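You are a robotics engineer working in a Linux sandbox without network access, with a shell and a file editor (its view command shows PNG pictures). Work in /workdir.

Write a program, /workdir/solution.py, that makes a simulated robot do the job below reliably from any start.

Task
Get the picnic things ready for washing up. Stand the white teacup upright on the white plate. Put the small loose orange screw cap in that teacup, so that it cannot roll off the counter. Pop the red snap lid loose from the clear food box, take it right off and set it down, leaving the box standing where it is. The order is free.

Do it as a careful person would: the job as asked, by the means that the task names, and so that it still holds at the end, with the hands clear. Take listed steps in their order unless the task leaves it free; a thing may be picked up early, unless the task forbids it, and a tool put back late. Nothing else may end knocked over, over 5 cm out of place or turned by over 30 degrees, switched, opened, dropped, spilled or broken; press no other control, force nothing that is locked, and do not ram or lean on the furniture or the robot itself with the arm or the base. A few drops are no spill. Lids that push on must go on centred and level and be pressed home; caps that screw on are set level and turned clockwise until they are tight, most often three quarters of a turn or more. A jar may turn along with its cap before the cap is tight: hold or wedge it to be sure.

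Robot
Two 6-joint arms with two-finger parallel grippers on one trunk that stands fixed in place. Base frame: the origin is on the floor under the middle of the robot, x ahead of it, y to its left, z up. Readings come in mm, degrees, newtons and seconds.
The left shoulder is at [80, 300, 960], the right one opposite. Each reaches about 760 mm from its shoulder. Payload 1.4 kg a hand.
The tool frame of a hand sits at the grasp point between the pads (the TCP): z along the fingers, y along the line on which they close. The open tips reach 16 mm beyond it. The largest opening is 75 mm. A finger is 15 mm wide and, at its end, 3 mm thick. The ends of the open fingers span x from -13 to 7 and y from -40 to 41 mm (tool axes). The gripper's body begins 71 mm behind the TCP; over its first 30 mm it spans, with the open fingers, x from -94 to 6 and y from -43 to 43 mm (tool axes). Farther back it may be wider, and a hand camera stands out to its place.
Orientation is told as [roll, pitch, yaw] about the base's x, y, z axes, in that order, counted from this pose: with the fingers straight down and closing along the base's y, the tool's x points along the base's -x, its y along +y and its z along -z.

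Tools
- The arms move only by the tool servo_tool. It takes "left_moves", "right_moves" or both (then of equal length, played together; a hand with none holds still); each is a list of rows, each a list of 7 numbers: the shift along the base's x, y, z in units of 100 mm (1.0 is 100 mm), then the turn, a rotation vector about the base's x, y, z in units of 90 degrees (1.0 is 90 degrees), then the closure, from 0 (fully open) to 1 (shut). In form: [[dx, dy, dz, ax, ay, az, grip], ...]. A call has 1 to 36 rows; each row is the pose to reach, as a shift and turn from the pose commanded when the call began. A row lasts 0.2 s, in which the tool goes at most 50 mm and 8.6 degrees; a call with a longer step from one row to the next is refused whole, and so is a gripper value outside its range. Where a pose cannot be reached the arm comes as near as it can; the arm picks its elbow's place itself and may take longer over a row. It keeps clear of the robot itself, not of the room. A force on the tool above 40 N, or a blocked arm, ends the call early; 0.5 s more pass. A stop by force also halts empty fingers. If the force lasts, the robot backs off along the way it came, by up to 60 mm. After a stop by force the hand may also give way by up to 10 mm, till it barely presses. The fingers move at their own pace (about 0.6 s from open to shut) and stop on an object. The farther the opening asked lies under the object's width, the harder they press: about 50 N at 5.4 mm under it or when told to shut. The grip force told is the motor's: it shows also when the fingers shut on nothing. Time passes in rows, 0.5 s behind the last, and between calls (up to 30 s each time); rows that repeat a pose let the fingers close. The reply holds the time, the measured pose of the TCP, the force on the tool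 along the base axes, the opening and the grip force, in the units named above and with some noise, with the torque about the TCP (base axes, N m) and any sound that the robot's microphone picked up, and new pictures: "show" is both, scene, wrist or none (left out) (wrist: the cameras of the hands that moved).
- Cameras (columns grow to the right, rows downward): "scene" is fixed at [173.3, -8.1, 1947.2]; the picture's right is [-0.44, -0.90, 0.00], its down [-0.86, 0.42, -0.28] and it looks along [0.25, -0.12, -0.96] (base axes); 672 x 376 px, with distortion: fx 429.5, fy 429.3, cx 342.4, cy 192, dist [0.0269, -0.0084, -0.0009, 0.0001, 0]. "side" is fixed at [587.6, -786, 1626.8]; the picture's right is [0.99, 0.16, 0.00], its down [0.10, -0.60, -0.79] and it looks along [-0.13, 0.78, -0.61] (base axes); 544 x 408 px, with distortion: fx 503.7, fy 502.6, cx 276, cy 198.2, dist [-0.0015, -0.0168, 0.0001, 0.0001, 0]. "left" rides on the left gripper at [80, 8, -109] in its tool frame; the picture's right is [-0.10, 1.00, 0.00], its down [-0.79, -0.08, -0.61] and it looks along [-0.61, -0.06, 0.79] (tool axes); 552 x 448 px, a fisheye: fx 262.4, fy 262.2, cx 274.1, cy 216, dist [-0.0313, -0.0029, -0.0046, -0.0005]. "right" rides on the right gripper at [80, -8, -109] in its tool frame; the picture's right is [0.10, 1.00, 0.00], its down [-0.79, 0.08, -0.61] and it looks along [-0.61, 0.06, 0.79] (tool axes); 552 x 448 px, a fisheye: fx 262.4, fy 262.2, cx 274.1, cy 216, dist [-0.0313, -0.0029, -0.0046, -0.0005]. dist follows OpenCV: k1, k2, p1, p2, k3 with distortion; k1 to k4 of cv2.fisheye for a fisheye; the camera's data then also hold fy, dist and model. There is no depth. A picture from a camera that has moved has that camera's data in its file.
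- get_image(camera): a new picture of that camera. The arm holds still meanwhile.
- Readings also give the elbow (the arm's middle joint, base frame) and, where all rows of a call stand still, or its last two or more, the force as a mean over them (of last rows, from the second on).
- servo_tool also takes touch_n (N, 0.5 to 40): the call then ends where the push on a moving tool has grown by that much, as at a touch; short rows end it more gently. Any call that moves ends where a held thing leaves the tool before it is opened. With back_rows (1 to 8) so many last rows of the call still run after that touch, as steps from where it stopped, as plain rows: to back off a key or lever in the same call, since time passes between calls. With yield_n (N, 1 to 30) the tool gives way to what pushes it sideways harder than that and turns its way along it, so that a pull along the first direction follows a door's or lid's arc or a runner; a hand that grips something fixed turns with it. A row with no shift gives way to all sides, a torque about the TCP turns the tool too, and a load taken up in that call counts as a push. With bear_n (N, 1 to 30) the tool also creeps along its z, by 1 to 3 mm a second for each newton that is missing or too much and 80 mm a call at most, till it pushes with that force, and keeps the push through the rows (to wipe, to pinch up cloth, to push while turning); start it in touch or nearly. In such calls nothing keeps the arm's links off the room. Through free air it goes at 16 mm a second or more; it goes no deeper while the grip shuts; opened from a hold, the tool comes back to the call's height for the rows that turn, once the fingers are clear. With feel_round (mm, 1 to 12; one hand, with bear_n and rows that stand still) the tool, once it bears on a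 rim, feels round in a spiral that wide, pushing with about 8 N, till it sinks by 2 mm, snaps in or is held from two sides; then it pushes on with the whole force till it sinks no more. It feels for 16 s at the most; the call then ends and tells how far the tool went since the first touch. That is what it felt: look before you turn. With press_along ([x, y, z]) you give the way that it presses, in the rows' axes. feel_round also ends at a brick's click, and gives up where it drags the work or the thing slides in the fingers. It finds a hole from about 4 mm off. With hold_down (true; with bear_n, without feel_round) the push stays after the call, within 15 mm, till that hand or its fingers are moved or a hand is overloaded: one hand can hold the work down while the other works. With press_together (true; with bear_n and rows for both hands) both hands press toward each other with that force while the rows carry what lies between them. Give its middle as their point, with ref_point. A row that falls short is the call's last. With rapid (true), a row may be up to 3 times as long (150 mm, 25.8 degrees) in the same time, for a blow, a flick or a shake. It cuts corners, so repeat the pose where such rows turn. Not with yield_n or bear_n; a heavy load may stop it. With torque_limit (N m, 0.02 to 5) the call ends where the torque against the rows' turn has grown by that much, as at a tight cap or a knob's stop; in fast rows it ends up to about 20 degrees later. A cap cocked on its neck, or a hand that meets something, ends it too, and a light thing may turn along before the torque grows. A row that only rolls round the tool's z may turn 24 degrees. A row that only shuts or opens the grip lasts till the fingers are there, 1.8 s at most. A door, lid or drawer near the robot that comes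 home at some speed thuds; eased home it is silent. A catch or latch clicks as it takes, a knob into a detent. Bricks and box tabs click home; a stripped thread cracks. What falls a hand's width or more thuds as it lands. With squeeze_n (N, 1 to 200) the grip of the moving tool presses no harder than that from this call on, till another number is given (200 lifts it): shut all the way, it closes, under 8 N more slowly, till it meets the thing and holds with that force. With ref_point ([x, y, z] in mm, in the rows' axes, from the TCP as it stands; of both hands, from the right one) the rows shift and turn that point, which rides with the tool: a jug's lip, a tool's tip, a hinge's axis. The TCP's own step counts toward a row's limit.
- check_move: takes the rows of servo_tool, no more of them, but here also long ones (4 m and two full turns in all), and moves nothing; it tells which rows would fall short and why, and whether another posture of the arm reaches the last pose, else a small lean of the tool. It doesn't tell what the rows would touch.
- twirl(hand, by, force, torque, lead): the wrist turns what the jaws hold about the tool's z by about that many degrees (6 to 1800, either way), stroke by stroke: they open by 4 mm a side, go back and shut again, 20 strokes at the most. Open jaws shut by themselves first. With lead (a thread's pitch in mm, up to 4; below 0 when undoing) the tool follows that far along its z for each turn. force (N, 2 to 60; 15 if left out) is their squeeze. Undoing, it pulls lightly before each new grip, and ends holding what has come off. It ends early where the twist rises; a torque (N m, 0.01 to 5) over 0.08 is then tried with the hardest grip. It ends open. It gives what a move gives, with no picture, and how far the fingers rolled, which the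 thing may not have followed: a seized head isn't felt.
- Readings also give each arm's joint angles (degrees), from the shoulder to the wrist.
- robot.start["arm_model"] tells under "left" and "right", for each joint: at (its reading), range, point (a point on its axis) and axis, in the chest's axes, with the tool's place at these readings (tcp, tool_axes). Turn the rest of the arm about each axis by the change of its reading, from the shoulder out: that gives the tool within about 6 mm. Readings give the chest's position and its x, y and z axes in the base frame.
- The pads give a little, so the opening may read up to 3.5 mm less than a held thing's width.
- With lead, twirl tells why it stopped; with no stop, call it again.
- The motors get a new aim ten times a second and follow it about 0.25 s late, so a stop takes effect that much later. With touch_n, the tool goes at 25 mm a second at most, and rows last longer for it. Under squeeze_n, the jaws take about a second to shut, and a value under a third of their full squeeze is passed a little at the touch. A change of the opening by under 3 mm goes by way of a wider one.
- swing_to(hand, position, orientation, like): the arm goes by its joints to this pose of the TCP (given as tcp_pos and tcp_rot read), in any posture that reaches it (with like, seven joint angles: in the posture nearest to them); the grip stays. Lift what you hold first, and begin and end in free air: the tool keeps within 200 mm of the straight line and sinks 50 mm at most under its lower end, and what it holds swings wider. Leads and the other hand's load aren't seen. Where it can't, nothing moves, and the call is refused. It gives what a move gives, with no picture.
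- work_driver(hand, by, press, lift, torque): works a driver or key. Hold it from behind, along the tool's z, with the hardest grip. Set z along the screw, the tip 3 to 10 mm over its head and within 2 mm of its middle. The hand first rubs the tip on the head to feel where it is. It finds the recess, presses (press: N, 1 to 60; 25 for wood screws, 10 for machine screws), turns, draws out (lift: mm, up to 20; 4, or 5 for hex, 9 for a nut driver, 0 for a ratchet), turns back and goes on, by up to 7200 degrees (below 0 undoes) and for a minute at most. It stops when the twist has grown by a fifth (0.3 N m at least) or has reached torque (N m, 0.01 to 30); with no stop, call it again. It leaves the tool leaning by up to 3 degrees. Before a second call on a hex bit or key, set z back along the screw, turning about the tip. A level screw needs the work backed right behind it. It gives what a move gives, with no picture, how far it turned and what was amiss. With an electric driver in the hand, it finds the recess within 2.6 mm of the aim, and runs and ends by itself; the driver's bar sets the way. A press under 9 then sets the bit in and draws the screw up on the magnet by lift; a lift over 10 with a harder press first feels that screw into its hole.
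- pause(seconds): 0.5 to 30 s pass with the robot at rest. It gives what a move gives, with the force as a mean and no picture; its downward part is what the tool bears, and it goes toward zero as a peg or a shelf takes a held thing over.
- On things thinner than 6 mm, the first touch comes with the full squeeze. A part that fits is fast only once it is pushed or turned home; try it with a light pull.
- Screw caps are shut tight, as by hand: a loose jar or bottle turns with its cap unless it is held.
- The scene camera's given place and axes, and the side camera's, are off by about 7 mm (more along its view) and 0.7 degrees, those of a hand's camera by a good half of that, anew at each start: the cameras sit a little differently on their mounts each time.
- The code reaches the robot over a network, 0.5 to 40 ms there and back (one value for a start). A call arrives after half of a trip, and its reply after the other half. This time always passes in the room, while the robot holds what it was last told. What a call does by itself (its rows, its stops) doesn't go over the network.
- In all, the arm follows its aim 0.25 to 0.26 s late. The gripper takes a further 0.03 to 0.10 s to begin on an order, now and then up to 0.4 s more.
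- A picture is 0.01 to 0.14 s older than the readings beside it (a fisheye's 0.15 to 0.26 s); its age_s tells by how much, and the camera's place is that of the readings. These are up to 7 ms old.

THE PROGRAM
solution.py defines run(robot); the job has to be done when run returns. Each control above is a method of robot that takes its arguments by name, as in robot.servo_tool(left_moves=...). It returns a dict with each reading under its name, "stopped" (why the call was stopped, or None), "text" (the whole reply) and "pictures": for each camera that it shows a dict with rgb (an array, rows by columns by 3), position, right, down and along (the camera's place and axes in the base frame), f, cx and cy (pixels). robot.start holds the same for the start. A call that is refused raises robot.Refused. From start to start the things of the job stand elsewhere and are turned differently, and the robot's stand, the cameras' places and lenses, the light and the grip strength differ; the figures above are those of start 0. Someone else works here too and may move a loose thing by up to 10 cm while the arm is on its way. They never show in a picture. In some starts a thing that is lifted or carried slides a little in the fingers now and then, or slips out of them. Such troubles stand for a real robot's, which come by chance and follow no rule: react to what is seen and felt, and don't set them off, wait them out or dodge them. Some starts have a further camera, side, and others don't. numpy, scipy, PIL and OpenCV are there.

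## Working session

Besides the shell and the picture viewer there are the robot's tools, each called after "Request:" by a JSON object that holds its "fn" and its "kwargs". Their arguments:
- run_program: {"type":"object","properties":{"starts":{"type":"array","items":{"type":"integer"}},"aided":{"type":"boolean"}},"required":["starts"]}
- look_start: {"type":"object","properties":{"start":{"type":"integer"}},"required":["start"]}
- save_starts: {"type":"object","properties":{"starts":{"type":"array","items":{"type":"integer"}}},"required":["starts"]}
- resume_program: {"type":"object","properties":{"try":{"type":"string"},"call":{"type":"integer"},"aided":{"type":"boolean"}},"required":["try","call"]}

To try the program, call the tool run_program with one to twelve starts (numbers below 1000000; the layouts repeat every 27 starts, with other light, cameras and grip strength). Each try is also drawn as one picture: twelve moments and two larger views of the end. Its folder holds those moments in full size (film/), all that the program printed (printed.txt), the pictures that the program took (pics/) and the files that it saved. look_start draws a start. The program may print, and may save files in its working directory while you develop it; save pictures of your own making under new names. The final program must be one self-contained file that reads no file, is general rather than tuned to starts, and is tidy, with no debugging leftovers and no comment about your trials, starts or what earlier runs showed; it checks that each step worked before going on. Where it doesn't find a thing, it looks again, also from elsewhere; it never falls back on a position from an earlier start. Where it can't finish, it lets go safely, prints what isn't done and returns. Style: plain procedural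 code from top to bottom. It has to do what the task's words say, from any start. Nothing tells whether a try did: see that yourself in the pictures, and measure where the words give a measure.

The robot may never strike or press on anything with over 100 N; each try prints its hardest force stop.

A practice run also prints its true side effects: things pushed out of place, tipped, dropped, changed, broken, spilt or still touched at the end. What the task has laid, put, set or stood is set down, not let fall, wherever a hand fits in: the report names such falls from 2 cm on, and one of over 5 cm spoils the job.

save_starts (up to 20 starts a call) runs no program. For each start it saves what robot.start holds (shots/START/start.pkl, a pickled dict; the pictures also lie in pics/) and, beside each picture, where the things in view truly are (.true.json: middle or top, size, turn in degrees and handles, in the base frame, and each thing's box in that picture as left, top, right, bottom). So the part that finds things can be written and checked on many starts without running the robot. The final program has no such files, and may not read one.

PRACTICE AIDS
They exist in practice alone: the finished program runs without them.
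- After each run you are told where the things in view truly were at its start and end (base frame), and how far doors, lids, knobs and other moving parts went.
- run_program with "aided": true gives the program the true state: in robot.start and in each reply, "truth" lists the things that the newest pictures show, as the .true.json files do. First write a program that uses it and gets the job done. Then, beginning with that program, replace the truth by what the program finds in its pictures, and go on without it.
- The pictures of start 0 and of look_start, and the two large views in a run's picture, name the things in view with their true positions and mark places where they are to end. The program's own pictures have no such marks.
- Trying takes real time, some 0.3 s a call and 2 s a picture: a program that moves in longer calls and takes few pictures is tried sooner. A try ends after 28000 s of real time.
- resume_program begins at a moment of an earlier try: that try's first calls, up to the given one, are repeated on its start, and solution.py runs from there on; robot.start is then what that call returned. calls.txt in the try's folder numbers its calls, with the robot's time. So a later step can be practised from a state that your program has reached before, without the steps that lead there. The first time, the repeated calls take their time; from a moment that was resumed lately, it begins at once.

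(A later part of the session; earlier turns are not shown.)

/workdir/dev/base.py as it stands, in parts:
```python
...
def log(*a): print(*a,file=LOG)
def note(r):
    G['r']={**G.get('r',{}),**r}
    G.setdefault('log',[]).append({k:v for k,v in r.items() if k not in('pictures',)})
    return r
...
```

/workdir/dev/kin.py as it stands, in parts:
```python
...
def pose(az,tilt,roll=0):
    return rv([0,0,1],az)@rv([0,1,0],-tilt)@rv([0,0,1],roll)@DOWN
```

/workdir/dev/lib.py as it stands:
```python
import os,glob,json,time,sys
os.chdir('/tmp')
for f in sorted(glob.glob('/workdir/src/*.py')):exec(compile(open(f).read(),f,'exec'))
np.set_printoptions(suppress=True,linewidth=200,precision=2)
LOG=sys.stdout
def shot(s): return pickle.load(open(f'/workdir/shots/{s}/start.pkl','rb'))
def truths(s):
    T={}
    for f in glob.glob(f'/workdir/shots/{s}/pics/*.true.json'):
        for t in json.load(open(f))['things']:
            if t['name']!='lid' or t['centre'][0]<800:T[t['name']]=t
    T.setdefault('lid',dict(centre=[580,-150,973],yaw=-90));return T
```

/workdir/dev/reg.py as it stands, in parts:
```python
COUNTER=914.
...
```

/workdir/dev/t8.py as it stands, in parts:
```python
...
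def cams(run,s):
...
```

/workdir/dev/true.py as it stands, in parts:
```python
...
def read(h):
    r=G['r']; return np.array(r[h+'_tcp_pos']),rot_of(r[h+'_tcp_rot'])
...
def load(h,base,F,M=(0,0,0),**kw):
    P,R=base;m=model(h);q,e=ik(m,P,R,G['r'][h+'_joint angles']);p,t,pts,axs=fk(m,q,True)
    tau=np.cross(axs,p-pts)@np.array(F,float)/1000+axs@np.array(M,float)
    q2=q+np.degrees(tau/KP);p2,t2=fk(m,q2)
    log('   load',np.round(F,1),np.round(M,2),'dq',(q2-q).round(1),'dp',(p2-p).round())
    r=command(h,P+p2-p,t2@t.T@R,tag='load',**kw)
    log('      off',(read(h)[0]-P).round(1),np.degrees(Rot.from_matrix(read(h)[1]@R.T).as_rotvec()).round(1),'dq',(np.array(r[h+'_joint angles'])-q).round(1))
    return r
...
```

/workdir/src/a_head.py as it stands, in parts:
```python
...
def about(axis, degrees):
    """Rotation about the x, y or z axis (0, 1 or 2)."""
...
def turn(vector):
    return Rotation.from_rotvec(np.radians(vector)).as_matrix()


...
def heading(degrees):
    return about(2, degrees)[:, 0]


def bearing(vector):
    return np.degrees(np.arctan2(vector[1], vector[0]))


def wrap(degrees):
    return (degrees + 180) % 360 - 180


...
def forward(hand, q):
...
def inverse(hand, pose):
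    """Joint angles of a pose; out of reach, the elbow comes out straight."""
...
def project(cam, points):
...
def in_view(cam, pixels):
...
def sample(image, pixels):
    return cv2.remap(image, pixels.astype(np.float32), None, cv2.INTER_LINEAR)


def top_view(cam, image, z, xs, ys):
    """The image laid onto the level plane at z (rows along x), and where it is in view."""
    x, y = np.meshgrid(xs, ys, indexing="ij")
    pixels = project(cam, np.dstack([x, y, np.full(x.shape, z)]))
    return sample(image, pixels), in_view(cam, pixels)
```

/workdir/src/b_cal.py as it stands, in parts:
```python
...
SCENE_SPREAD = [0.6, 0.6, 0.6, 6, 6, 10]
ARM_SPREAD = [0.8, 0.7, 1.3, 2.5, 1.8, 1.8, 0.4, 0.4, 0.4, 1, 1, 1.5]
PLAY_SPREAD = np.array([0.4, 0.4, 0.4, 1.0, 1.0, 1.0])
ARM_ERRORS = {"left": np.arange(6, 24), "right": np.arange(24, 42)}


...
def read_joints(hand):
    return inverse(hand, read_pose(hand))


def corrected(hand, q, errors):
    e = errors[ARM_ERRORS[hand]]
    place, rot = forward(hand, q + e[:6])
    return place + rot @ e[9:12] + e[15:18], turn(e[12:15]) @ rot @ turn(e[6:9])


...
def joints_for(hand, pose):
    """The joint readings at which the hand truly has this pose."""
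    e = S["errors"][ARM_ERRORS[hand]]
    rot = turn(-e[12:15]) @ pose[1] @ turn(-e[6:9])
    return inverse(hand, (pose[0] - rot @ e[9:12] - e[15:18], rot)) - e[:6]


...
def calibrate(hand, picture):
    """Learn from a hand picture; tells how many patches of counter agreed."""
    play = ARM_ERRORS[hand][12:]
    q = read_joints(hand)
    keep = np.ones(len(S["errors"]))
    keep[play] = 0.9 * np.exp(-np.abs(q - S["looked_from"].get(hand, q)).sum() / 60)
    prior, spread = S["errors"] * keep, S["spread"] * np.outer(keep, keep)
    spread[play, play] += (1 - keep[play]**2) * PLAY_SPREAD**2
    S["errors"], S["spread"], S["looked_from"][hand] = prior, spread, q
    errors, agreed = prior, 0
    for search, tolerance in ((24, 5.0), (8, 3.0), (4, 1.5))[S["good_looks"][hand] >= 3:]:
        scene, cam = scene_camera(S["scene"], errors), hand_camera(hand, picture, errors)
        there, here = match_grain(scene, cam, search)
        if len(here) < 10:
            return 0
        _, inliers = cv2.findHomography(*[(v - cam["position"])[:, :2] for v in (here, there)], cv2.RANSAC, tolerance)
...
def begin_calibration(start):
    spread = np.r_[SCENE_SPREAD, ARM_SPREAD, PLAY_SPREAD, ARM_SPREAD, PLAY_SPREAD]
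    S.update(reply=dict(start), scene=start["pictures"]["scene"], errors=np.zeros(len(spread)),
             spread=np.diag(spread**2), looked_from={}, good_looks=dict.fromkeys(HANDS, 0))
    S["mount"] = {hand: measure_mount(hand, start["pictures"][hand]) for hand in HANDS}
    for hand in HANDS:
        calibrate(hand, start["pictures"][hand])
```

View /workdir/dev/a.png

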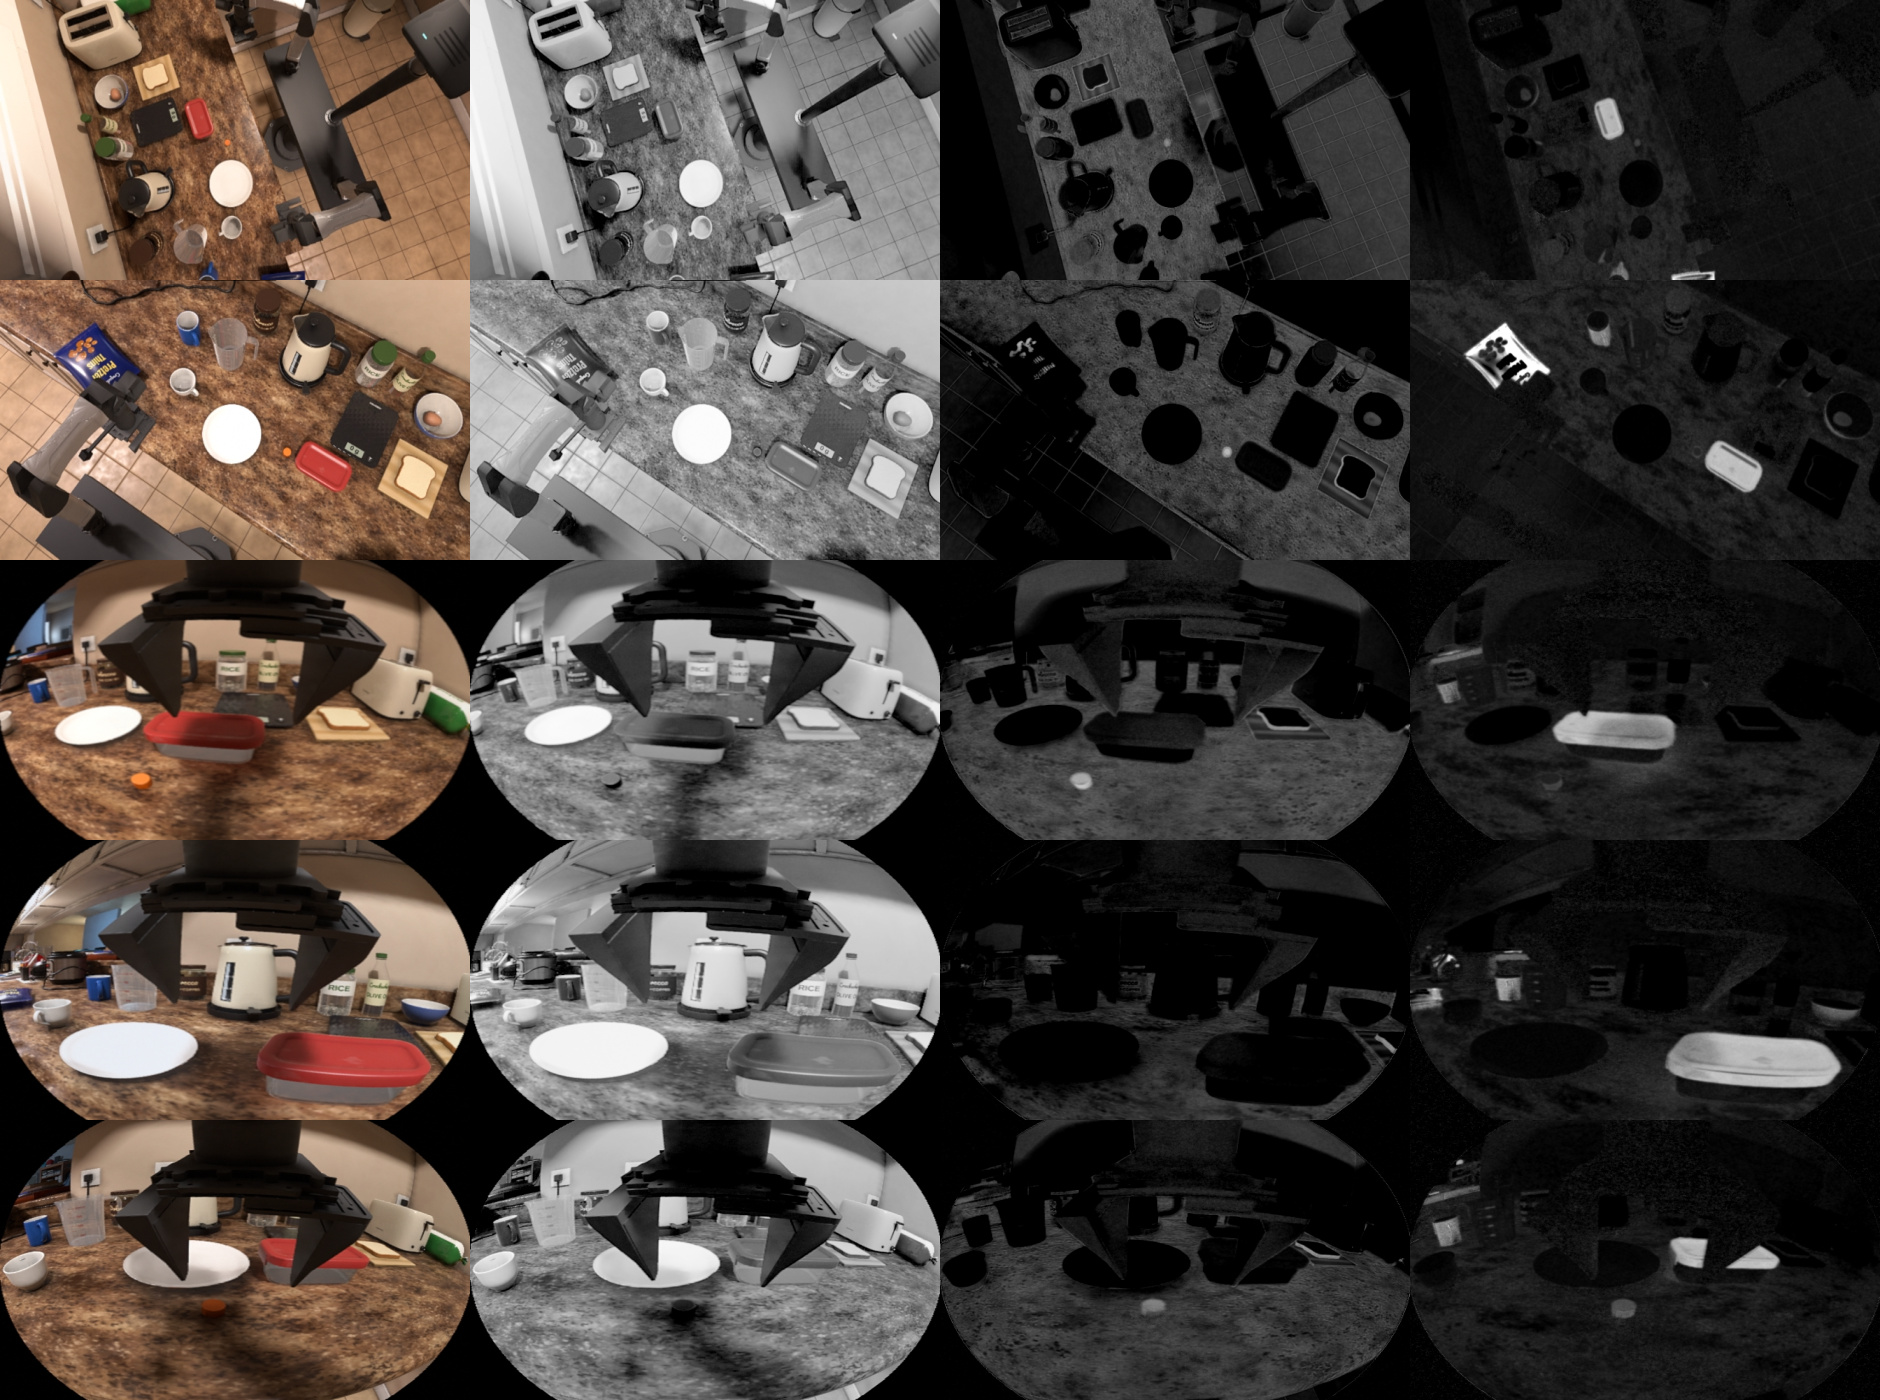

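```bash
cd /workdir; python3 - <<'E'
import re
p='src/b_cal.py';s=open(p).read()
s=s.replace('''ARM_SPREAD = [0.8, 0.7, 1.3, 2.5, 1.8, 1.8, 0.4, 0.4, 0.4, 1, 1, 1.5]
PLAY_SPREAD = np.array([0.4, 0.4, 0.4, 1.0, 1.0, 1.0])
ARM_ERRORS = {"left": np.arange(6, 24), "right": np.arange(24, 42)}
''','''ARM_SPREAD = [0.8, 0.7, 1.3, 2.5, 1.8, 1.8, 0.4, 0.4, 0.4, 1, 1, 1.5, 0.4]
PASSING_SPREAD = np.array([0.35, 0.35, 0.35, 1.0, 1.0, 1.0])
ARM_ERRORS = {"left": np.arange(6, 25), "right": np.arange(25, 44)}
BACKLASH = np.array([0.22, 0.06, 0.06, 0.12, 0.24, 0.22])
SAG = np.array([0, 0, 0, 0.6, 0.6, 0])
''')
s=s.replace('''def corrected(hand, q, errors):
    e = errors[ARM_ERRORS[hand]]
    place, rot = forward(hand, q + e[:6])
    return place + rot @ e[9:12] + e[15:18], turn(e[12:15]) @ rot @ turn(e[6:9])
''','''def joint_errors(hand, q, e):
    """Offsets, backlash on the side of the last motion, and the wrist's sag."""
    pitch, swing = np.radians([q[1:4].sum(), q[4]])
    lever = np.array([0, 0, 0, np.sin(pitch), -np.cos(pitch) * np.cos(swing), 0])
    return e[:6] - (1 + e[12]) * BACKLASH * S["slack"][hand] + SAG * lever


def corrected(hand, q, errors):
    e = errors[ARM_ERRORS[hand]]
    place, rot = forward(hand, q + joint_errors(hand, q, e))
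    return place + rot @ e[9:12] + e[16:19], turn(e[13:16]) @ rot @ turn(e[6:9])
''')
s=s.replace('''    rot = turn(-e[12:15]) @ pose[1] @ turn(-e[6:9])
    return inverse(hand, (pose[0] - rot @ e[9:12] - e[15:18], rot)) - e[:6]
''','''    rot = turn(-e[13:16]) @ pose[1] @ turn(-e[6:9])
    q = inverse(hand, (pose[0] - rot @ e[9:12] - e[16:19], rot))
    return q - joint_errors(hand, q, e)
''')
s=s.replace("play = ARM_ERRORS[hand][12:]","passing = ARM_ERRORS[hand][13:]").replace("keep[play]","keep[passing]").replace("spread[play, play]","spread[passing, passing]").replace("PLAY_SPREAD","PASSING_SPREAD")
s=s.replace('''good_looks=dict.fromkeys(HANDS, 0))''','''good_looks=dict.fromkeys(HANDS, 0),
             slack={hand: np.zeros(6) for hand in HANDS})''')
s=s.replace('''def joint_errors(''','''def note(reply):
    """Take in a reply's readings."""
    before = {hand: read_joints(hand) for hand in HANDS}
    S["reply"].update(reply)
    for hand in HANDS:
        S["slack"][hand] = np.clip(S["slack"][hand] + (read_joints(hand) - before[hand]) / 0.3, -1, 1)


def joint_errors(''')
open(p,'w').write(s)
E
cat > src/c_find.py <<'E'
# ---------------------------------------------------------------- finding the things
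# A thing's place is [x, y, z of its foot, yaw]. Its outline is fitted to the edges of its tint.

EDGE_CONTRAST = {"plate": 0.35, "cup": 0.3, "cap": 0.35, "lid": 0.4}
ROUND_THINGS = {"plate": (PLATE_RADIUS, PLATE_HEIGHT, 7), "cup": (CUP_RADIUS, CUP_HEIGHT, 14),
                "cap": (CAP_RADIUS, 11, 8)}  # radius and height of the rim, and the room around it
HANDLE = np.array([[54, 0, 57], [59, 0, 55], [63, 0, 51], [65, 0, 45.0]])


def ring(radius, z, count=48):
    angles = np.linspace(0, 2 * np.pi, count, endpoint=False)
    return np.c_[radius * np.cos(angles), radius * np.sin(angles), np.full(count, z)]


def shape_of(thing):
    if thing == "plate":
        return np.vstack([ring(PLATE_RADIUS, PLATE_HEIGHT - 2), ring(PLATE_RADIUS - 1, PLATE_HEIGHT)])
    if thing == "cup":
        return np.vstack([ring(r, z) for r, z in CUP_PROFILE])
    if thing == "cap":
        return np.vstack([ring(CAP_RADIUS, 0), ring(CAP_RADIUS - 0.5, CAP_HEIGHT)])
    straight = np.array([LID_LENGTH, LID_WIDTH, 0]) / 2 - [LID_CORNER, LID_CORNER, 0]
    levels = ((0, 0), (0, LID_HEIGHT - 5), (1.5, LID_HEIGHT - 1.5), (5, LID_HEIGHT))
    corners = np.vstack([ring(LID_CORNER - inset, z) for inset, z in levels])
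    return corners + np.sign(corners) * straight


def at_place(points, place):
    return points @ about(2, place[3]).T + place[:3]


def tint(cam, thing):
    """An image in which the thing stands out by its colour."""
    light = np.log(cv2.GaussianBlur(cam["rgb"].astype(np.float32), (0, 0), 0.6) + 12)
    r, g, b = light[..., 0], light[..., 1], light[..., 2]
    if thing == "cap":
        return np.minimum(r - b, 2.2 * (g - b) + 0.2)
    if thing == "lid":
        return np.minimum(r - g, r - 2 * g + b)
    return light.min(2)


def outline(cam, points, count=72):
    """Evenly spread points on the silhouette, and its outward normals in the picture."""
    rays = points - cam["position"]
    ahead = rays.mean(0) / np.linalg.norm(rays.mean(0))
    across = np.linalg.svd(ahead[None])[2][1:]
    flat = rays @ across.T / np.maximum(rays @ ahead, 1)[:, None]
    hull = cv2.convexHull(flat.astype(np.float32), returnPoints=False)[:, 0]
    hull = np.r_[hull, hull[0]]
    way = np.r_[0, np.cumsum(np.linalg.norm(np.diff(flat[hull], axis=0), axis=1))]
    marks = np.linspace(0, way[-1], count, endpoint=False)
    edge = np.stack([np.interp(marks, way, points[hull, k]) for k in range(3)], 1)
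    pixels = project(cam, edge)
    normals = (np.roll(pixels, -1, 0) - np.roll(pixels, 1, 0))[:, ::-1] * [1, -1]
    normals /= np.linalg.norm(normals, axis=1, keepdims=True) + 1e-9
    return edge, normals * np.sign((normals * (pixels - pixels.mean(0))).sum())


def unhidden(cam, pixels):
    """Which pixels are in view and not covered by the camera's own fingers."""
    seen = in_view(cam, pixels)
    if "fingers" in cam:
        seen &= sample(cam["fingers"], pixels.reshape(1, -1, 2)).reshape(seen.shape) == 0
    return seen


def fit_outline(cam, thing, guess, reach, free_height=False):
    """The place that fits best within reach of the guess, and the share of the outline seen there."""
    image, shape, place = tint(cam, thing), shape_of(thing), np.array(guess, float)
    pixels_per_mm = cam["f"] / np.linalg.norm(place[:3] - cam["position"])
    loose = np.array([1, 1, free_height, thing == "lid"], float)
    share = 0.0
    for span in np.maximum(np.array([1, 0.6, 0.3, 0.15]) * reach * pixels_per_mm, 2.5):
        edge, normals = outline(cam, at_place(shape, place))
        pixels = project(cam, edge)
        offsets = np.arange(-span - 1.5, span + 1.6, 0.25)
        probes = pixels[:, None] + offsets[:, None] * normals[:, None]
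        values, seen = sample(image, probes), unhidden(cam, probes)
        drop = (values[:, :-12] - values[:, 12:]) * (seen[:, :-12] & seen[:, 12:])
        sharp = (values[:, 3:-9] - values[:, 9:-3]) * (drop > EDGE_CONTRAST[thing])
        offset = offsets[6:-6][(sharp * (1 - 0.4 * (offsets[6:-6] / span)**2)).argmax(1)]
        found = sharp.max(1) > 0
        if found.sum() < 12:
            return np.array(guess, float), 0.0
        local = (edge - place[:3]) @ about(2, place[3])

        def misses(change):
            moved = project(cam, at_place(local, place + change * loose)) - pixels
            return np.r_[((moved * normals).sum(1) - offset)[found], 0.05 * change]

        fit = least_squares(misses, np.zeros(4), loss="cauchy", f_scale=max(0.8, span / 3))
        place = place + fit.x * loose
        agree = np.abs(fit.fun[:-4]) < max(1.2, 1.5 * pixels_per_mm)
        share = agree.sum() / max(unhidden(cam, pixels).sum(), len(pixels) / 2)
    return place, share


def handle_direction(cam, place):
    image, yaws, scores = tint(cam, "cup"), np.arange(-180, 180, 4), []
    for yaw in yaws:
        rows = np.stack([at_place(HANDLE + [0, side, 0], np.r_[place[:3], yaw]) for side in (0, -11, 11)])
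        middle, one, other = sample(image, project(cam, rows))
        scores.append((middle - 0.7 * np.maximum(one, other) - 0.3 * np.minimum(one, other)).mean())
    return yaws[np.argmax(scores)]


def guesses_for(cam, thing, foot):
    """Likely places of a thing anywhere on the front part of the counter."""
    xs, ys = np.arange(FRONT_EDGE - 120, BACK_ROW + 150, 2.5), np.arange(-750, 700, 2.5)
    allowed = ((xs > FRONT_EDGE) & (xs < BACK_ROW + 15))[:, None]
    if thing == "lid":
        view, seen = top_view(cam, tint(cam, thing), foot + LID_HEIGHT - 5, xs, ys)
        red = cv2.morphologyEx(((view > 0.45) & seen).astype(np.uint8), cv2.MORPH_CLOSE, np.ones((5, 5)))
        blobs = cv2.findContours(red, cv2.RETR_EXTERNAL, cv2.CHAIN_APPROX_NONE)[0]
        guesses = []
        for blob in sorted(blobs, key=cv2.contourArea)[-2:]:
            corners = cv2.boxPoints(cv2.minAreaRect(blob))[:, ::-1] * 2.5 + [xs[0], ys[0]]
            long_side = max(np.diff(corners[:3], axis=0), key=np.linalg.norm)
            if np.linalg.norm(long_side) > 0.6 * LID_LENGTH:
                guesses.append(np.r_[corners.mean(0), foot, bearing(long_side)])
        return guesses
    radius, height, room = ROUND_THINGS[thing]
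    view, seen = top_view(cam, tint(cam, thing), foot + height, xs, ys)
    view, score = cv2.GaussianBlur(view, (0, 0), 0.8), np.zeros(view.shape)
    for way in ring(1, 0, 24)[:, :2]:
        inner, outer = (np.round(way * r / 2.5).astype(int) for r in (radius - 6, radius + room))
        step = np.roll(view, inner, (0, 1)) - np.roll(view, outer, (0, 1))
        score += np.clip(step, -0.5, 2.5 * EDGE_CONTRAST[thing]) * np.roll(seen, outer, (0, 1))
    score, guesses = score * allowed * seen, []
    for _ in range(4):
        i, j = np.unravel_index(score.argmax(), score.shape)
        if score[i, j] > 24 * 0.8 * EDGE_CONTRAST[thing]:
            guesses.append(np.array([xs[i], ys[j], foot, 0.0]))
        cv2.circle(score, (int(j), int(i)), int(radius / 2.5) + 4, 0, -1)
    return guesses


def mean_colour(cam, place, radius, z):
    return sample(cam["rgb"], project(cam, at_place(ring(radius, z), place))[None])[0].astype(float)


def looks_right(cam, thing, place):
    """Colour checks against look-alikes, such as a blue mug that is white inside."""
    if thing == "lid":
        return True
    radius, height, room = ROUND_THINGS[thing]
    r, g, b = np.median(mean_colour(cam, place, radius * (0.5 if thing == "cap" else 0.85), height), axis=0)
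    around = mean_colour(cam, place, radius + room, height)
    if (around[:, 2] > 1.3 * around[:, 0] + 15).mean() > 0.08:
        return False
    return r > 2.6 * b if thing == "cap" else b > 0.62 * r


def find(cam, thing, foot):
    """The thing's place in a picture, or None."""
    best, best_share = None, 0.55
    for guess in guesses_for(cam, thing, foot):
        place, share = fit_outline(cam, thing, guess, 12)
        log("    try", thing, guess, place, round(share, 2), looks_right(cam, thing, place))  # DEV
        if share > best_share and looks_right(cam, thing, place):
            best, best_share = place, share
    if best is not None and thing == "cup":
        best[3] = handle_direction(cam, best)
    return best


E
cat > dev/t17.py <<'E'
exec(open('/workdir/dev/lib.py').read())
import io
N={'cup':'teacup','plate':'side plate','cap':'orange bottle cap','lid':'lid'}
def true_xy(T,th):
    t=T[N[th]];p=np.array(t['centre'][:2],float)
    return p-12.5*heading(t['yaw'])[:2] if th=='cup' else p
if __name__=='__main__':
  for s in range(40):
    st=shot(s);c=st['pictures']['scene'];c['position']=np.array(c['position']);T=truths(s);o=[];A=[];B=[];t=time.time()
    for th in N:
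        LOG=io.StringIO();p=find(c,th,COUNTER+(LID_SEAT if th=='lid' else 0));sh=sorted([(float(l.split()[-2]),l.split()[-1][0]) for l in LOG.getvalue().splitlines()])[::-1]
        o.append(th+' '+' '.join(f'{a}{b}' for a,b in sh[:2]))
        if p is None:o.append('NONE');continue
        A.append(complex(*p[:2]));B.append(complex(*true_xy(T,th)))
        if th in('cup','lid'):o.append('yaw %.0f'%(wrap(p[3]-T[N[th]]['yaw']) if th=='cup' else wrap(2*(p[3]-T[N[th]]['yaw']))/2))
    M=np.c_[np.array(B)-np.mean(B),np.ones(len(B))];k=np.linalg.lstsq(M,np.array(A),rcond=None)[0]
    print(s,' | '.join(o),'res',np.abs(M@k-A).round(1),'rot %.1f sc %.3f'%(np.angle(k[0],deg=True),abs(k[0])),round(time.time()-t,1))
E
python3 dev/t17.py
```

```text
0 cup 0.9T 0.4T | yaw 2 | plate 1.0T 0.4F | cap 0.9F 0.7F | NONE | lid 0.9T | yaw 1 res [0.3 0.5 0.3] rot 0.8 sc 0.996 0.4
1 cup 0.9T 0.4F | yaw 0 | plate 1.0T 0.3F | cap 0.8F 0.8F | NONE | lid 0.8T | yaw 2 res [0.4 0.9 0.5] rot 1.0 sc 0.996 0.4
2 cup 1.0T 0.4F | yaw 0 | plate 0.9T 0.3F | cap 0.9T 0.8F | lid 0.8T | yaw -1 res [0.5 0.7 0.5 0.3] rot -0.2 sc 1.012 0.4
3 cup 0.6T 0.5T | yaw 3 | plate 0.6T 0.4F | cap 0.8T 0.8F | lid 0.9T | yaw -2 res [2.1 2.5 1.4 1.7] rot 0.5 sc 1.015 0.4
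4 cup 0.9T 0.4T | yaw 2 | plate 1.0T | cap 0.9F 0.4F | NONE | lid 1.0T | yaw 0 res [0.2 0.3 0.1] rot 1.0 sc 0.992 0.3
5 cup 0.8T 0.6F | yaw 0 | plate 1.0T 0.4F | cap 0.7F 0.7F | NONE | lid 0.8T | yaw 0 res [0.2 0.4 0.3] rot 0.5 sc 1.011 0.4
6 cup 0.9T 0.4F | yaw 4 | plate 1.0T | cap 0.8F 0.8F | NONE | lid 0.9T | yaw 1 res [0.8 1.8 1.1] rot 0.9 sc 1.001 0.3
7 cup 0.7T 0.5T | yaw 0 | plate 0.8T 0.4F | cap 0.7F 0.6F | NONE | lid 0.8T | yaw -1 res [0.6 1.  0.5] rot -0.4 sc 1.007 0.5
8 cup 0.9T 0.4T | yaw 0 | plate 1.0T 0.4F | cap 0.7F 0.6F | NONE | lid 1.0T | yaw 0 res [0.1 0.2 0.1] rot 0.1 sc 0.997 0.5
9 cup 0.5T 0.3T | NONE | plate 0.7T 0.3F | cap 0.8T 0.8F | lid 0.8T | yaw -2 res [0.3 0.6 0.7] rot 0.3 sc 1.011 0.5
10 cup 1.0T 0.4T | yaw 0 | plate 1.0T 0.4F | cap 0.6F 0.6F | NONE | lid 1.0T | yaw -0 res [0.3 0.5 0.3] rot -0.2 sc 1.004 0.4
11 cup 0.9T 0.4T | yaw 1 | plate 1.0T | cap 0.8F 0.7T | lid 1.0T | yaw -0 res [0.4 0.4 0.8 0.6] rot -0.1 sc 0.989 0.4
12 cup 1.0T 0.4F | yaw 1 | plate 1.0T 0.3F | cap 0.8T 0.8F | lid 0.9T | yaw 1 res [0.2 0.7 0.5 0.2] rot 0.6 sc 0.996 0.4
13 cup 0.8T 0.4F | yaw 3 | plate 1.0T | cap 0.7F 0.6F | NONE | lid 0.9T | yaw 2 res [0.7 1.4 0.8] rot 1.5 sc 1.000 0.4
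14 cup 0.9T 0.4F | yaw -2 | plate 1.0T | cap 0.8F 0.7F | NONE | lid 0.9T | yaw 1 res [0.5 0.9 0.4] rot 1.0 sc 0.994 0.4
15 cup 0.6T 0.4T | yaw -2 | plate 0.5T 0.3F | NONE | cap 0.6F 0.6F | NONE | lid 0.7T | yaw -2 res [0. 0.] rot 0.0 sc 1.022 0.5
16 cup 0.6T 0.4T | yaw 2 | plate 0.6T 0.3F | cap 0.7T | lid 0.9T | yaw -1 res [0.6 0.7 0.9 0.5] rot -0.3 sc 1.015 0.4
17 cup 0.7T 0.4T | yaw 1 | plate 1.0T 0.3F | cap 0.6F 0.6F | NONE | lid 0.8T | yaw -1 res [0.3 0.7 0.5] rot 0.6 sc 1.006 0.5
18 cup 0.8T 0.4T | yaw -4 | plate 1.0T 0.2F | cap 0.7F 0.6F | NONE | lid 0.8T | yaw -2 res [0.4 0.7 0.3] rot -0.2 sc 1.001 0.5
19 cup 0.9T 0.5F | yaw 2 | plate 1.0T 0.3F | cap 0.8F 0.8F | NONE | lid 0.9T | yaw 1 res [0.8 1.9 1.2] rot 0.6 sc 1.004 0.5
20 cup 0.9T 0.5T | yaw 3 | plate 1.0T 0.5F | cap 0.8T 0.3F | lid 0.9T | yaw -1 res [0.2 0.3 0.7 0.3] rot 0.2 sc 1.008 0.4
21 cup 0.9T 0.5F | yaw -3 | plate 1.0T 0.3F | cap 0.8F 0.8F | lid 1.0T | yaw -0 res [0.1 0.4 1.1 0.9] rot -0.3 sc 0.999 0.4
22 cup 0.7T 0.4T | yaw 1 | plate 0.9T 0.3F | cap 0.7F 0.7F | NONE | lid 0.8T | yaw -0 res [0.2 0.4 0.2] rot 0.4 sc 1.008 0.4
23 cup 0.8T 0.5T | yaw -2 | plate 1.0T 0.4F | cap 0.6T | lid 0.9T | yaw -2 res [0.5 1.5 2.1 1.1] rot -0.8 sc 0.996 0.5
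24 cup 0.9T 0.3T | yaw 3 | plate 0.6T 0.3F | cap 0.7F 0.7F | lid 0.8T | yaw 1 res [0.6 1.5 1.1 0.4] rot 0.7 sc 1.021 0.6
25 cup 0.7T 0.4F | yaw 0 | plate 1.0T 0.2F | cap 0.6F 0.6F | NONE | lid 0.9T | yaw -1 res [0.1 0.3 0.1] rot -0.5 sc 1.001 0.7
26 cup 0.9T 0.5F | yaw 1 | plate 1.0T 0.3F | cap 1.0T 0.7F | lid 0.9T | yaw 0 res [0.2 0.5 0.9 0.9] rot 0.6 sc 0.995 0.5
27 cup 0.8T 0.5T | yaw 2 | plate 1.0T 0.4F | cap 1.0T 0.7F | lid 0.9T | yaw 1 res [0.2 1.5 2.2 1.3] rot 0.4 sc 1.004 0.8
28 cup 0.9T 0.5F | yaw 0 | plate 1.0T 0.2F | cap 0.8F 0.7F | NONE | lid 0.8T | yaw -1 res [0.3 0.7 0.4] rot 0.5 sc 1.009 0.5
29 cup 0.9T 0.4F | yaw 0 | plate 1.0T 0.3F | cap 0.8F 0.6F | NONE | lid 1.0T | yaw -0 res [0.5 1.  0.5] rot -0.1 sc 1.001 0.5
30 cup 1.0T 0.4F | yaw -1 | plate 1.0T 0.2F | cap 1.0T 0.8F | lid 1.0T | yaw 0 res [0.2 0.5 0.8 0.5] rot 0.1 sc 0.994 0.5
31 cup 0.8T 0.5T | yaw -2 | plate 1.0T | cap 0.6F 0.4F | NONE | lid 1.0T | yaw -1 res [0.3 0.5 0.2] rot 0.2 sc 1.010 0.5
32 cup 0.7T 0.5F | yaw -4 | plate 0.7T 0.2F | cap 0.8F 0.7F | NONE | lid 0.9T | yaw 0 res [1.3 3.4 2.2] rot 0.1 sc 1.012 0.5
33 cup 0.6T 0.4T | yaw 0 | plate 0.6T 0.4F | cap 0.4F 0.3F | NONE | lid 0.8T | yaw -0 res [0.6 1.4 0.9] rot 0.5 sc 1.012 0.5
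34 cup 1.0T 0.3F | yaw 0 | plate 1.0T 0.2F | cap 0.8T 0.7F | lid 0.9T | yaw -0 res [0.3 0.1 1.1 1. ] rot -0.5 sc 1.011 0.5
35 cup 1.0T 0.5T | yaw 0 | plate 1.0T 0.4F | cap 0.6F 0.5F | NONE | lid 0.9T | yaw -2 res [0.8 1.6 0.9] rot 0.5 sc 1.008 0.5
36 cup 0.9T 0.4T | yaw 0 | plate 1.0T 0.4F | cap 1.0T 0.2T | lid 0.9T | yaw -3 res [0.5 0.8 1.2 0.7] rot -0.6 sc 0.992 0.5
37 cup 0.8T 0.4T | yaw 0 | plate 1.0T 0.4F | cap 0.7F 0.7F | NONE | lid 0.9T | yaw -0 res [0.1 0.3 0.1] rot 0.3 sc 1.005 0.7
38 cup 0.6T 0.5T | yaw 1 | plate 0.8T 0.4F | cap 0.5T 0.4T | NONE | lid 0.8T | yaw -2 res [0.7 1.3 0.6] rot 0.8 sc 1.024 0.6
39 cup 0.9T 0.4T | yaw 1 | plate 1.0T 0.2F | cap 0.7F 0.6F | NONE | lid 0.8T | yaw 1 res [0.2 0.4 0.2] rot 0.5 sc 1.008 0.7
```

```bash
cd /workdir; cat > dev/t18.py <<'E'
__name__='x';exec(open('/workdir/dev/t17.py').read());LOG=io.StringIO()
ims=[]
for s in range(40):
    st=shot(s);c=st['pictures']['scene'];c['position']=np.array(c['position']);T=truths(s)
    pl=fit_outline(c,'plate',np.r_[true_xy(T,'plate'),914,0],25)[0];off=pl[:2]-true_xy(T,'plate')
    if s in(1,4,12):print('off',s,off)
    g=np.r_[true_xy(T,'cap')+off,914,0];p,sh=fit_outline(c,'cap',g,8)
    G=guesses_for(c,'cap',914)
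    if s%3==0:print(s,np.median(mean_colour(c,p,6,11),0),np.median(mean_colour(c,p,25,11),0),round(sh,2),[int(gap(x,p)) for x in G])
    u,v=project(c,p[:3]+[0,0,8]).round().astype(int);ims.append(np.hstack([cv2.resize(x[v-14:v+14,u-14:u+14],(112,112),interpolation=0) for x in(c['rgb'][:,:,::-1],np.dstack([np.clip(tint(c,'cap')*120,0,255).astype(np.uint8)]*3))]))
cv2.imwrite('/workdir/dev/a.png',np.vstack([np.hstack(ims[i*8:i*8+8]) for i in range(5)]))
E
python3 dev/t18.py
```

```text
0 [255. 154.  71.] [147.5 103.   72.5] 0.62 [637, 660, 694, 742]
off 1 [-2.89 12.59]
3 [246. 128.  64.] [147.5 101.   70. ] 0.76 [0, 597, 653, 527]
off 4 [-6.14 10.11]
6 [254. 153.  83.] [165.5 120.5  87.5] 0.51 [811, 759, 779, 897]
9 [248. 128.  61.] [140.  96.  66.] 0.79 [757, 795, 5, 748]
off 12 [1.54 4.93]
12 [180.  89.  29.] [81.5 58.  41. ] 0.78 [1, 715, 660, 672]
15 [246. 147.  80.] [124.5  90.5  66.5] 0.36 [609, 635, 579, 664]
18 [229. 157. 117.] [137.5 106.5  96.5] 0.39 [618, 641, 678, 591]
21 [253. 137.  59.] [127.5  85.5  61.5] 0.71 [807, 860, 818, 1]
24 [250. 147.  68.] [145.5 105.   74. ] 0.65 [838, 793, 4, 833]
27 [223.5 109.   39. ] [116.   82.5  60.5] 0.99 [2, 594, 629, 606]
30 [255. 134.  42.] [155. 113.  75.] 1.0 [2, 730, 678, 738]
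33 [255. 174. 103.] [203.5 144.  102.5] 0.43 [604, 8, 347]
36 [237. 127.  61.] [132.5  99.   75.5] 1.0 [4, 167]
39 [255. 167.  88.] [164.5 118.5  84. ] 0.42 [758, 653, 713, 771]
```

View /workdir/dev/a.png

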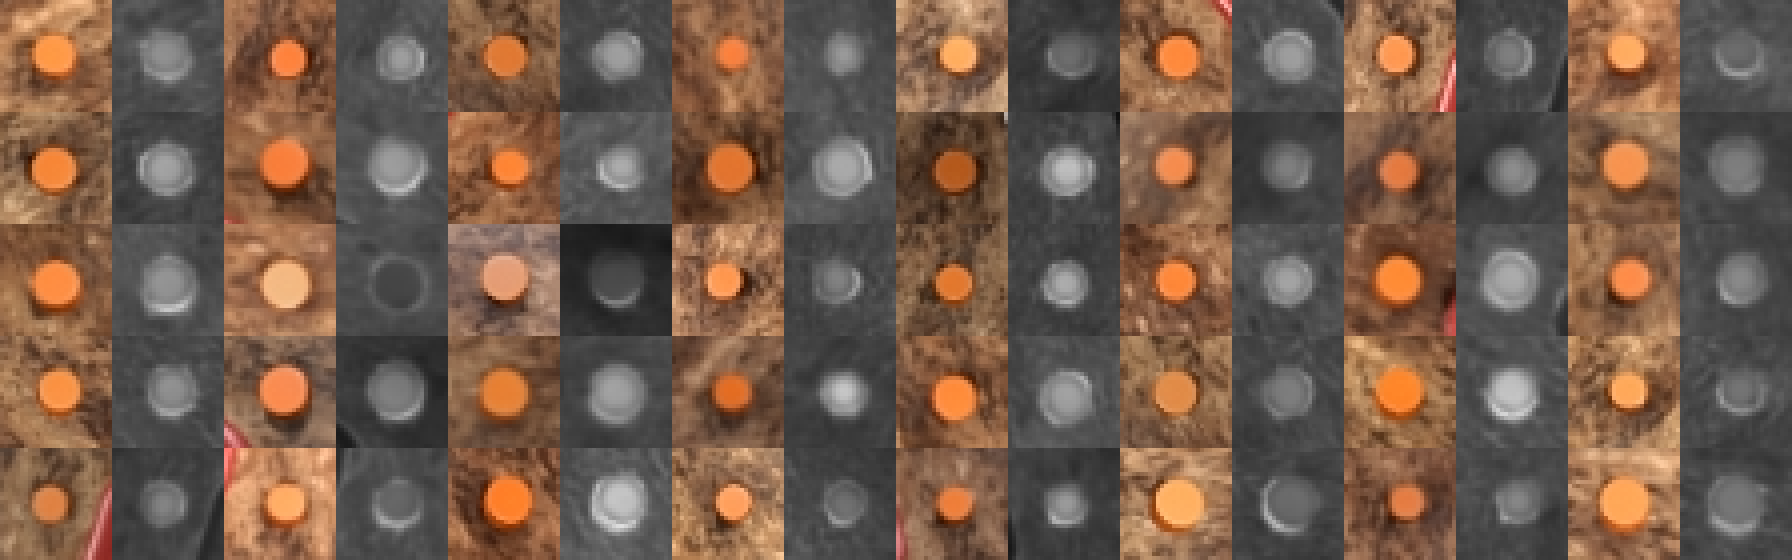

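```bash
cd /workdir; cat > dev/t19.py <<'E'
__name__='x';exec(open('/workdir/dev/t17.py').read());LOG=io.StringIO()
xs, ys = np.arange(FRONT_EDGE - 20, BACK_ROW + 40, 2.5), np.arange(-750, 700, 2.5)
def F(rgb,k):
    f=cv2.GaussianBlur(rgb.astype(np.float32),(0,0),.6);R,G,B=f[...,0],f[...,1],f[...,2];r,g,b=np.log(R+12),np.log(G+12),np.log(B+12)
    sat=np.minimum(r-b,2.2*(g-b)+.2);d=np.log(np.maximum(np.minimum(R-B,2.5*(G-B)+20),0)+15)
    d2=np.log(np.maximum(np.minimum(R-.8*B,2.5*(G-.8*B)),0)+10)
    return [sat,d,d2,.5*(sat+d),np.log(np.maximum(np.minimum(R-.5*G-.5*B,2.5*(G-B)),0)+12)][k]
def sc(c,k):
    view,seen=top_view(c,F(c['rgb'],k),925,xs,ys);col,_=top_view(c,c['rgb'].astype(np.float32),925,xs,ys)
    blue=cv2.dilate((col[...,2]>1.3*col[...,0]+15).astype(np.uint8),np.ones((41,41)))>0
    view=cv2.GaussianBlur(view,(0,0),.8);st=[]
    for way in ring(1,0,24)[:,:2]:
        i,o=(np.round(way*r/2.5).astype(int) for r in(7,22));st.append((np.roll(view,i,(0,1))-np.roll(view,o,(0,1)))*np.roll(seen,o,(0,1)))
    st=np.sort(st,0)[3:10].mean(0)
    orange=(col[...,0]>1.5*col[...,2]+10)&(col[...,1]>1.2*col[...,2])
    return st*seen*~blue*orange*((xs>FRONT_EDGE+10)&(xs<BACK_ROW))[:,None]
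cs=[]
for s in range(40):
    c=shot(s)['pictures']['scene'];c['position']=np.array(c['position']);cs.append((c,true_xy(truths(s),'cap')))
D=pickle.load(open('/workdir/dev/cams.pkl','rb'))
for s in(1,4,12):
    for h,c,o in D[s][1]:
        p=true_xy(truths(s),'cap')
        if h=='right' and in_view(c,project(c,np.r_[p,922])) and c['position'][2]>1000:cs.append((c,p))
X,Y=np.meshgrid(xs,ys,indexing='ij')
for k in range(5):
    o=[]
    for c,p in cs:
        m=sc(c,k);near=np.hypot(X-p[0],Y-p[1])<32;o.append((m[near].max(),m[~near].max()))
    o=np.array(o);print(k,'scene true',np.sort(o[:40,0])[:8],'false',np.sort(o[:40,1])[-5:],'lost',np.nonzero(o[:40,0]<o[:40,1])[0]);print('   hand',len(o)-40,np.sort(o[40:,0])[:12],np.sort(o[40:,1])[-5:])
E
python3 dev/t19.py
```

```text
0 scene true [0.05 0.12 0.16 0.24 0.29 0.29 0.3  0.32] false [0.23 0.23 0.23 0.26 0.27] lost [ 7 17]
   hand 45 [-0.    0.16  0.29  0.47  0.48  0.49  0.49  0.52  0.52  0.56  0.56  0.56] [0.31 0.31 0.32 0.42 0.43]
1 scene true [0.26 0.33 0.45 0.58 0.59 0.61 0.64 0.65] false [0.39 0.42 0.56 0.74 0.81] lost [17]
   hand 45 [-0.    0.22  0.44  0.46  0.56  0.67  0.68  0.72  0.72  0.73  0.75  0.75] [0.49 0.5  0.53 0.58 0.58]
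2 scene true [0.3  0.3  0.43 0.52 0.53 0.54 0.6  0.6 ] false [0.4  0.41 0.48 0.62 0.62] lost [17]
   hand 45 [-0.    0.18  0.29  0.44  0.5   0.54  0.6   0.65  0.65  0.66  0.66  0.67] [0.44 0.46 0.49 0.52 0.58]
3 scene true [0.11 0.27 0.29 0.45 0.46 0.47 0.48 0.49] false [0.24 0.29 0.37 0.5  0.53] lost [17]
   hand 45 [-0.    0.19  0.38  0.57  0.61  0.63  0.64  0.64  0.65  0.65  0.65  0.65] [0.32 0.35 0.36 0.39 0.4 ]
4 scene true [0.21 0.31 0.41 0.55 0.56 0.6  0.62 0.66] false [0.37 0.45 0.62 0.77 0.85] lost [17]
   hand 45 [-0.    0.22  0.42  0.45  0.57  0.66  0.67  0.71  0.71  0.71  0.74  0.74] [0.52 0.58 0.6  0.66 0.7 ]
```

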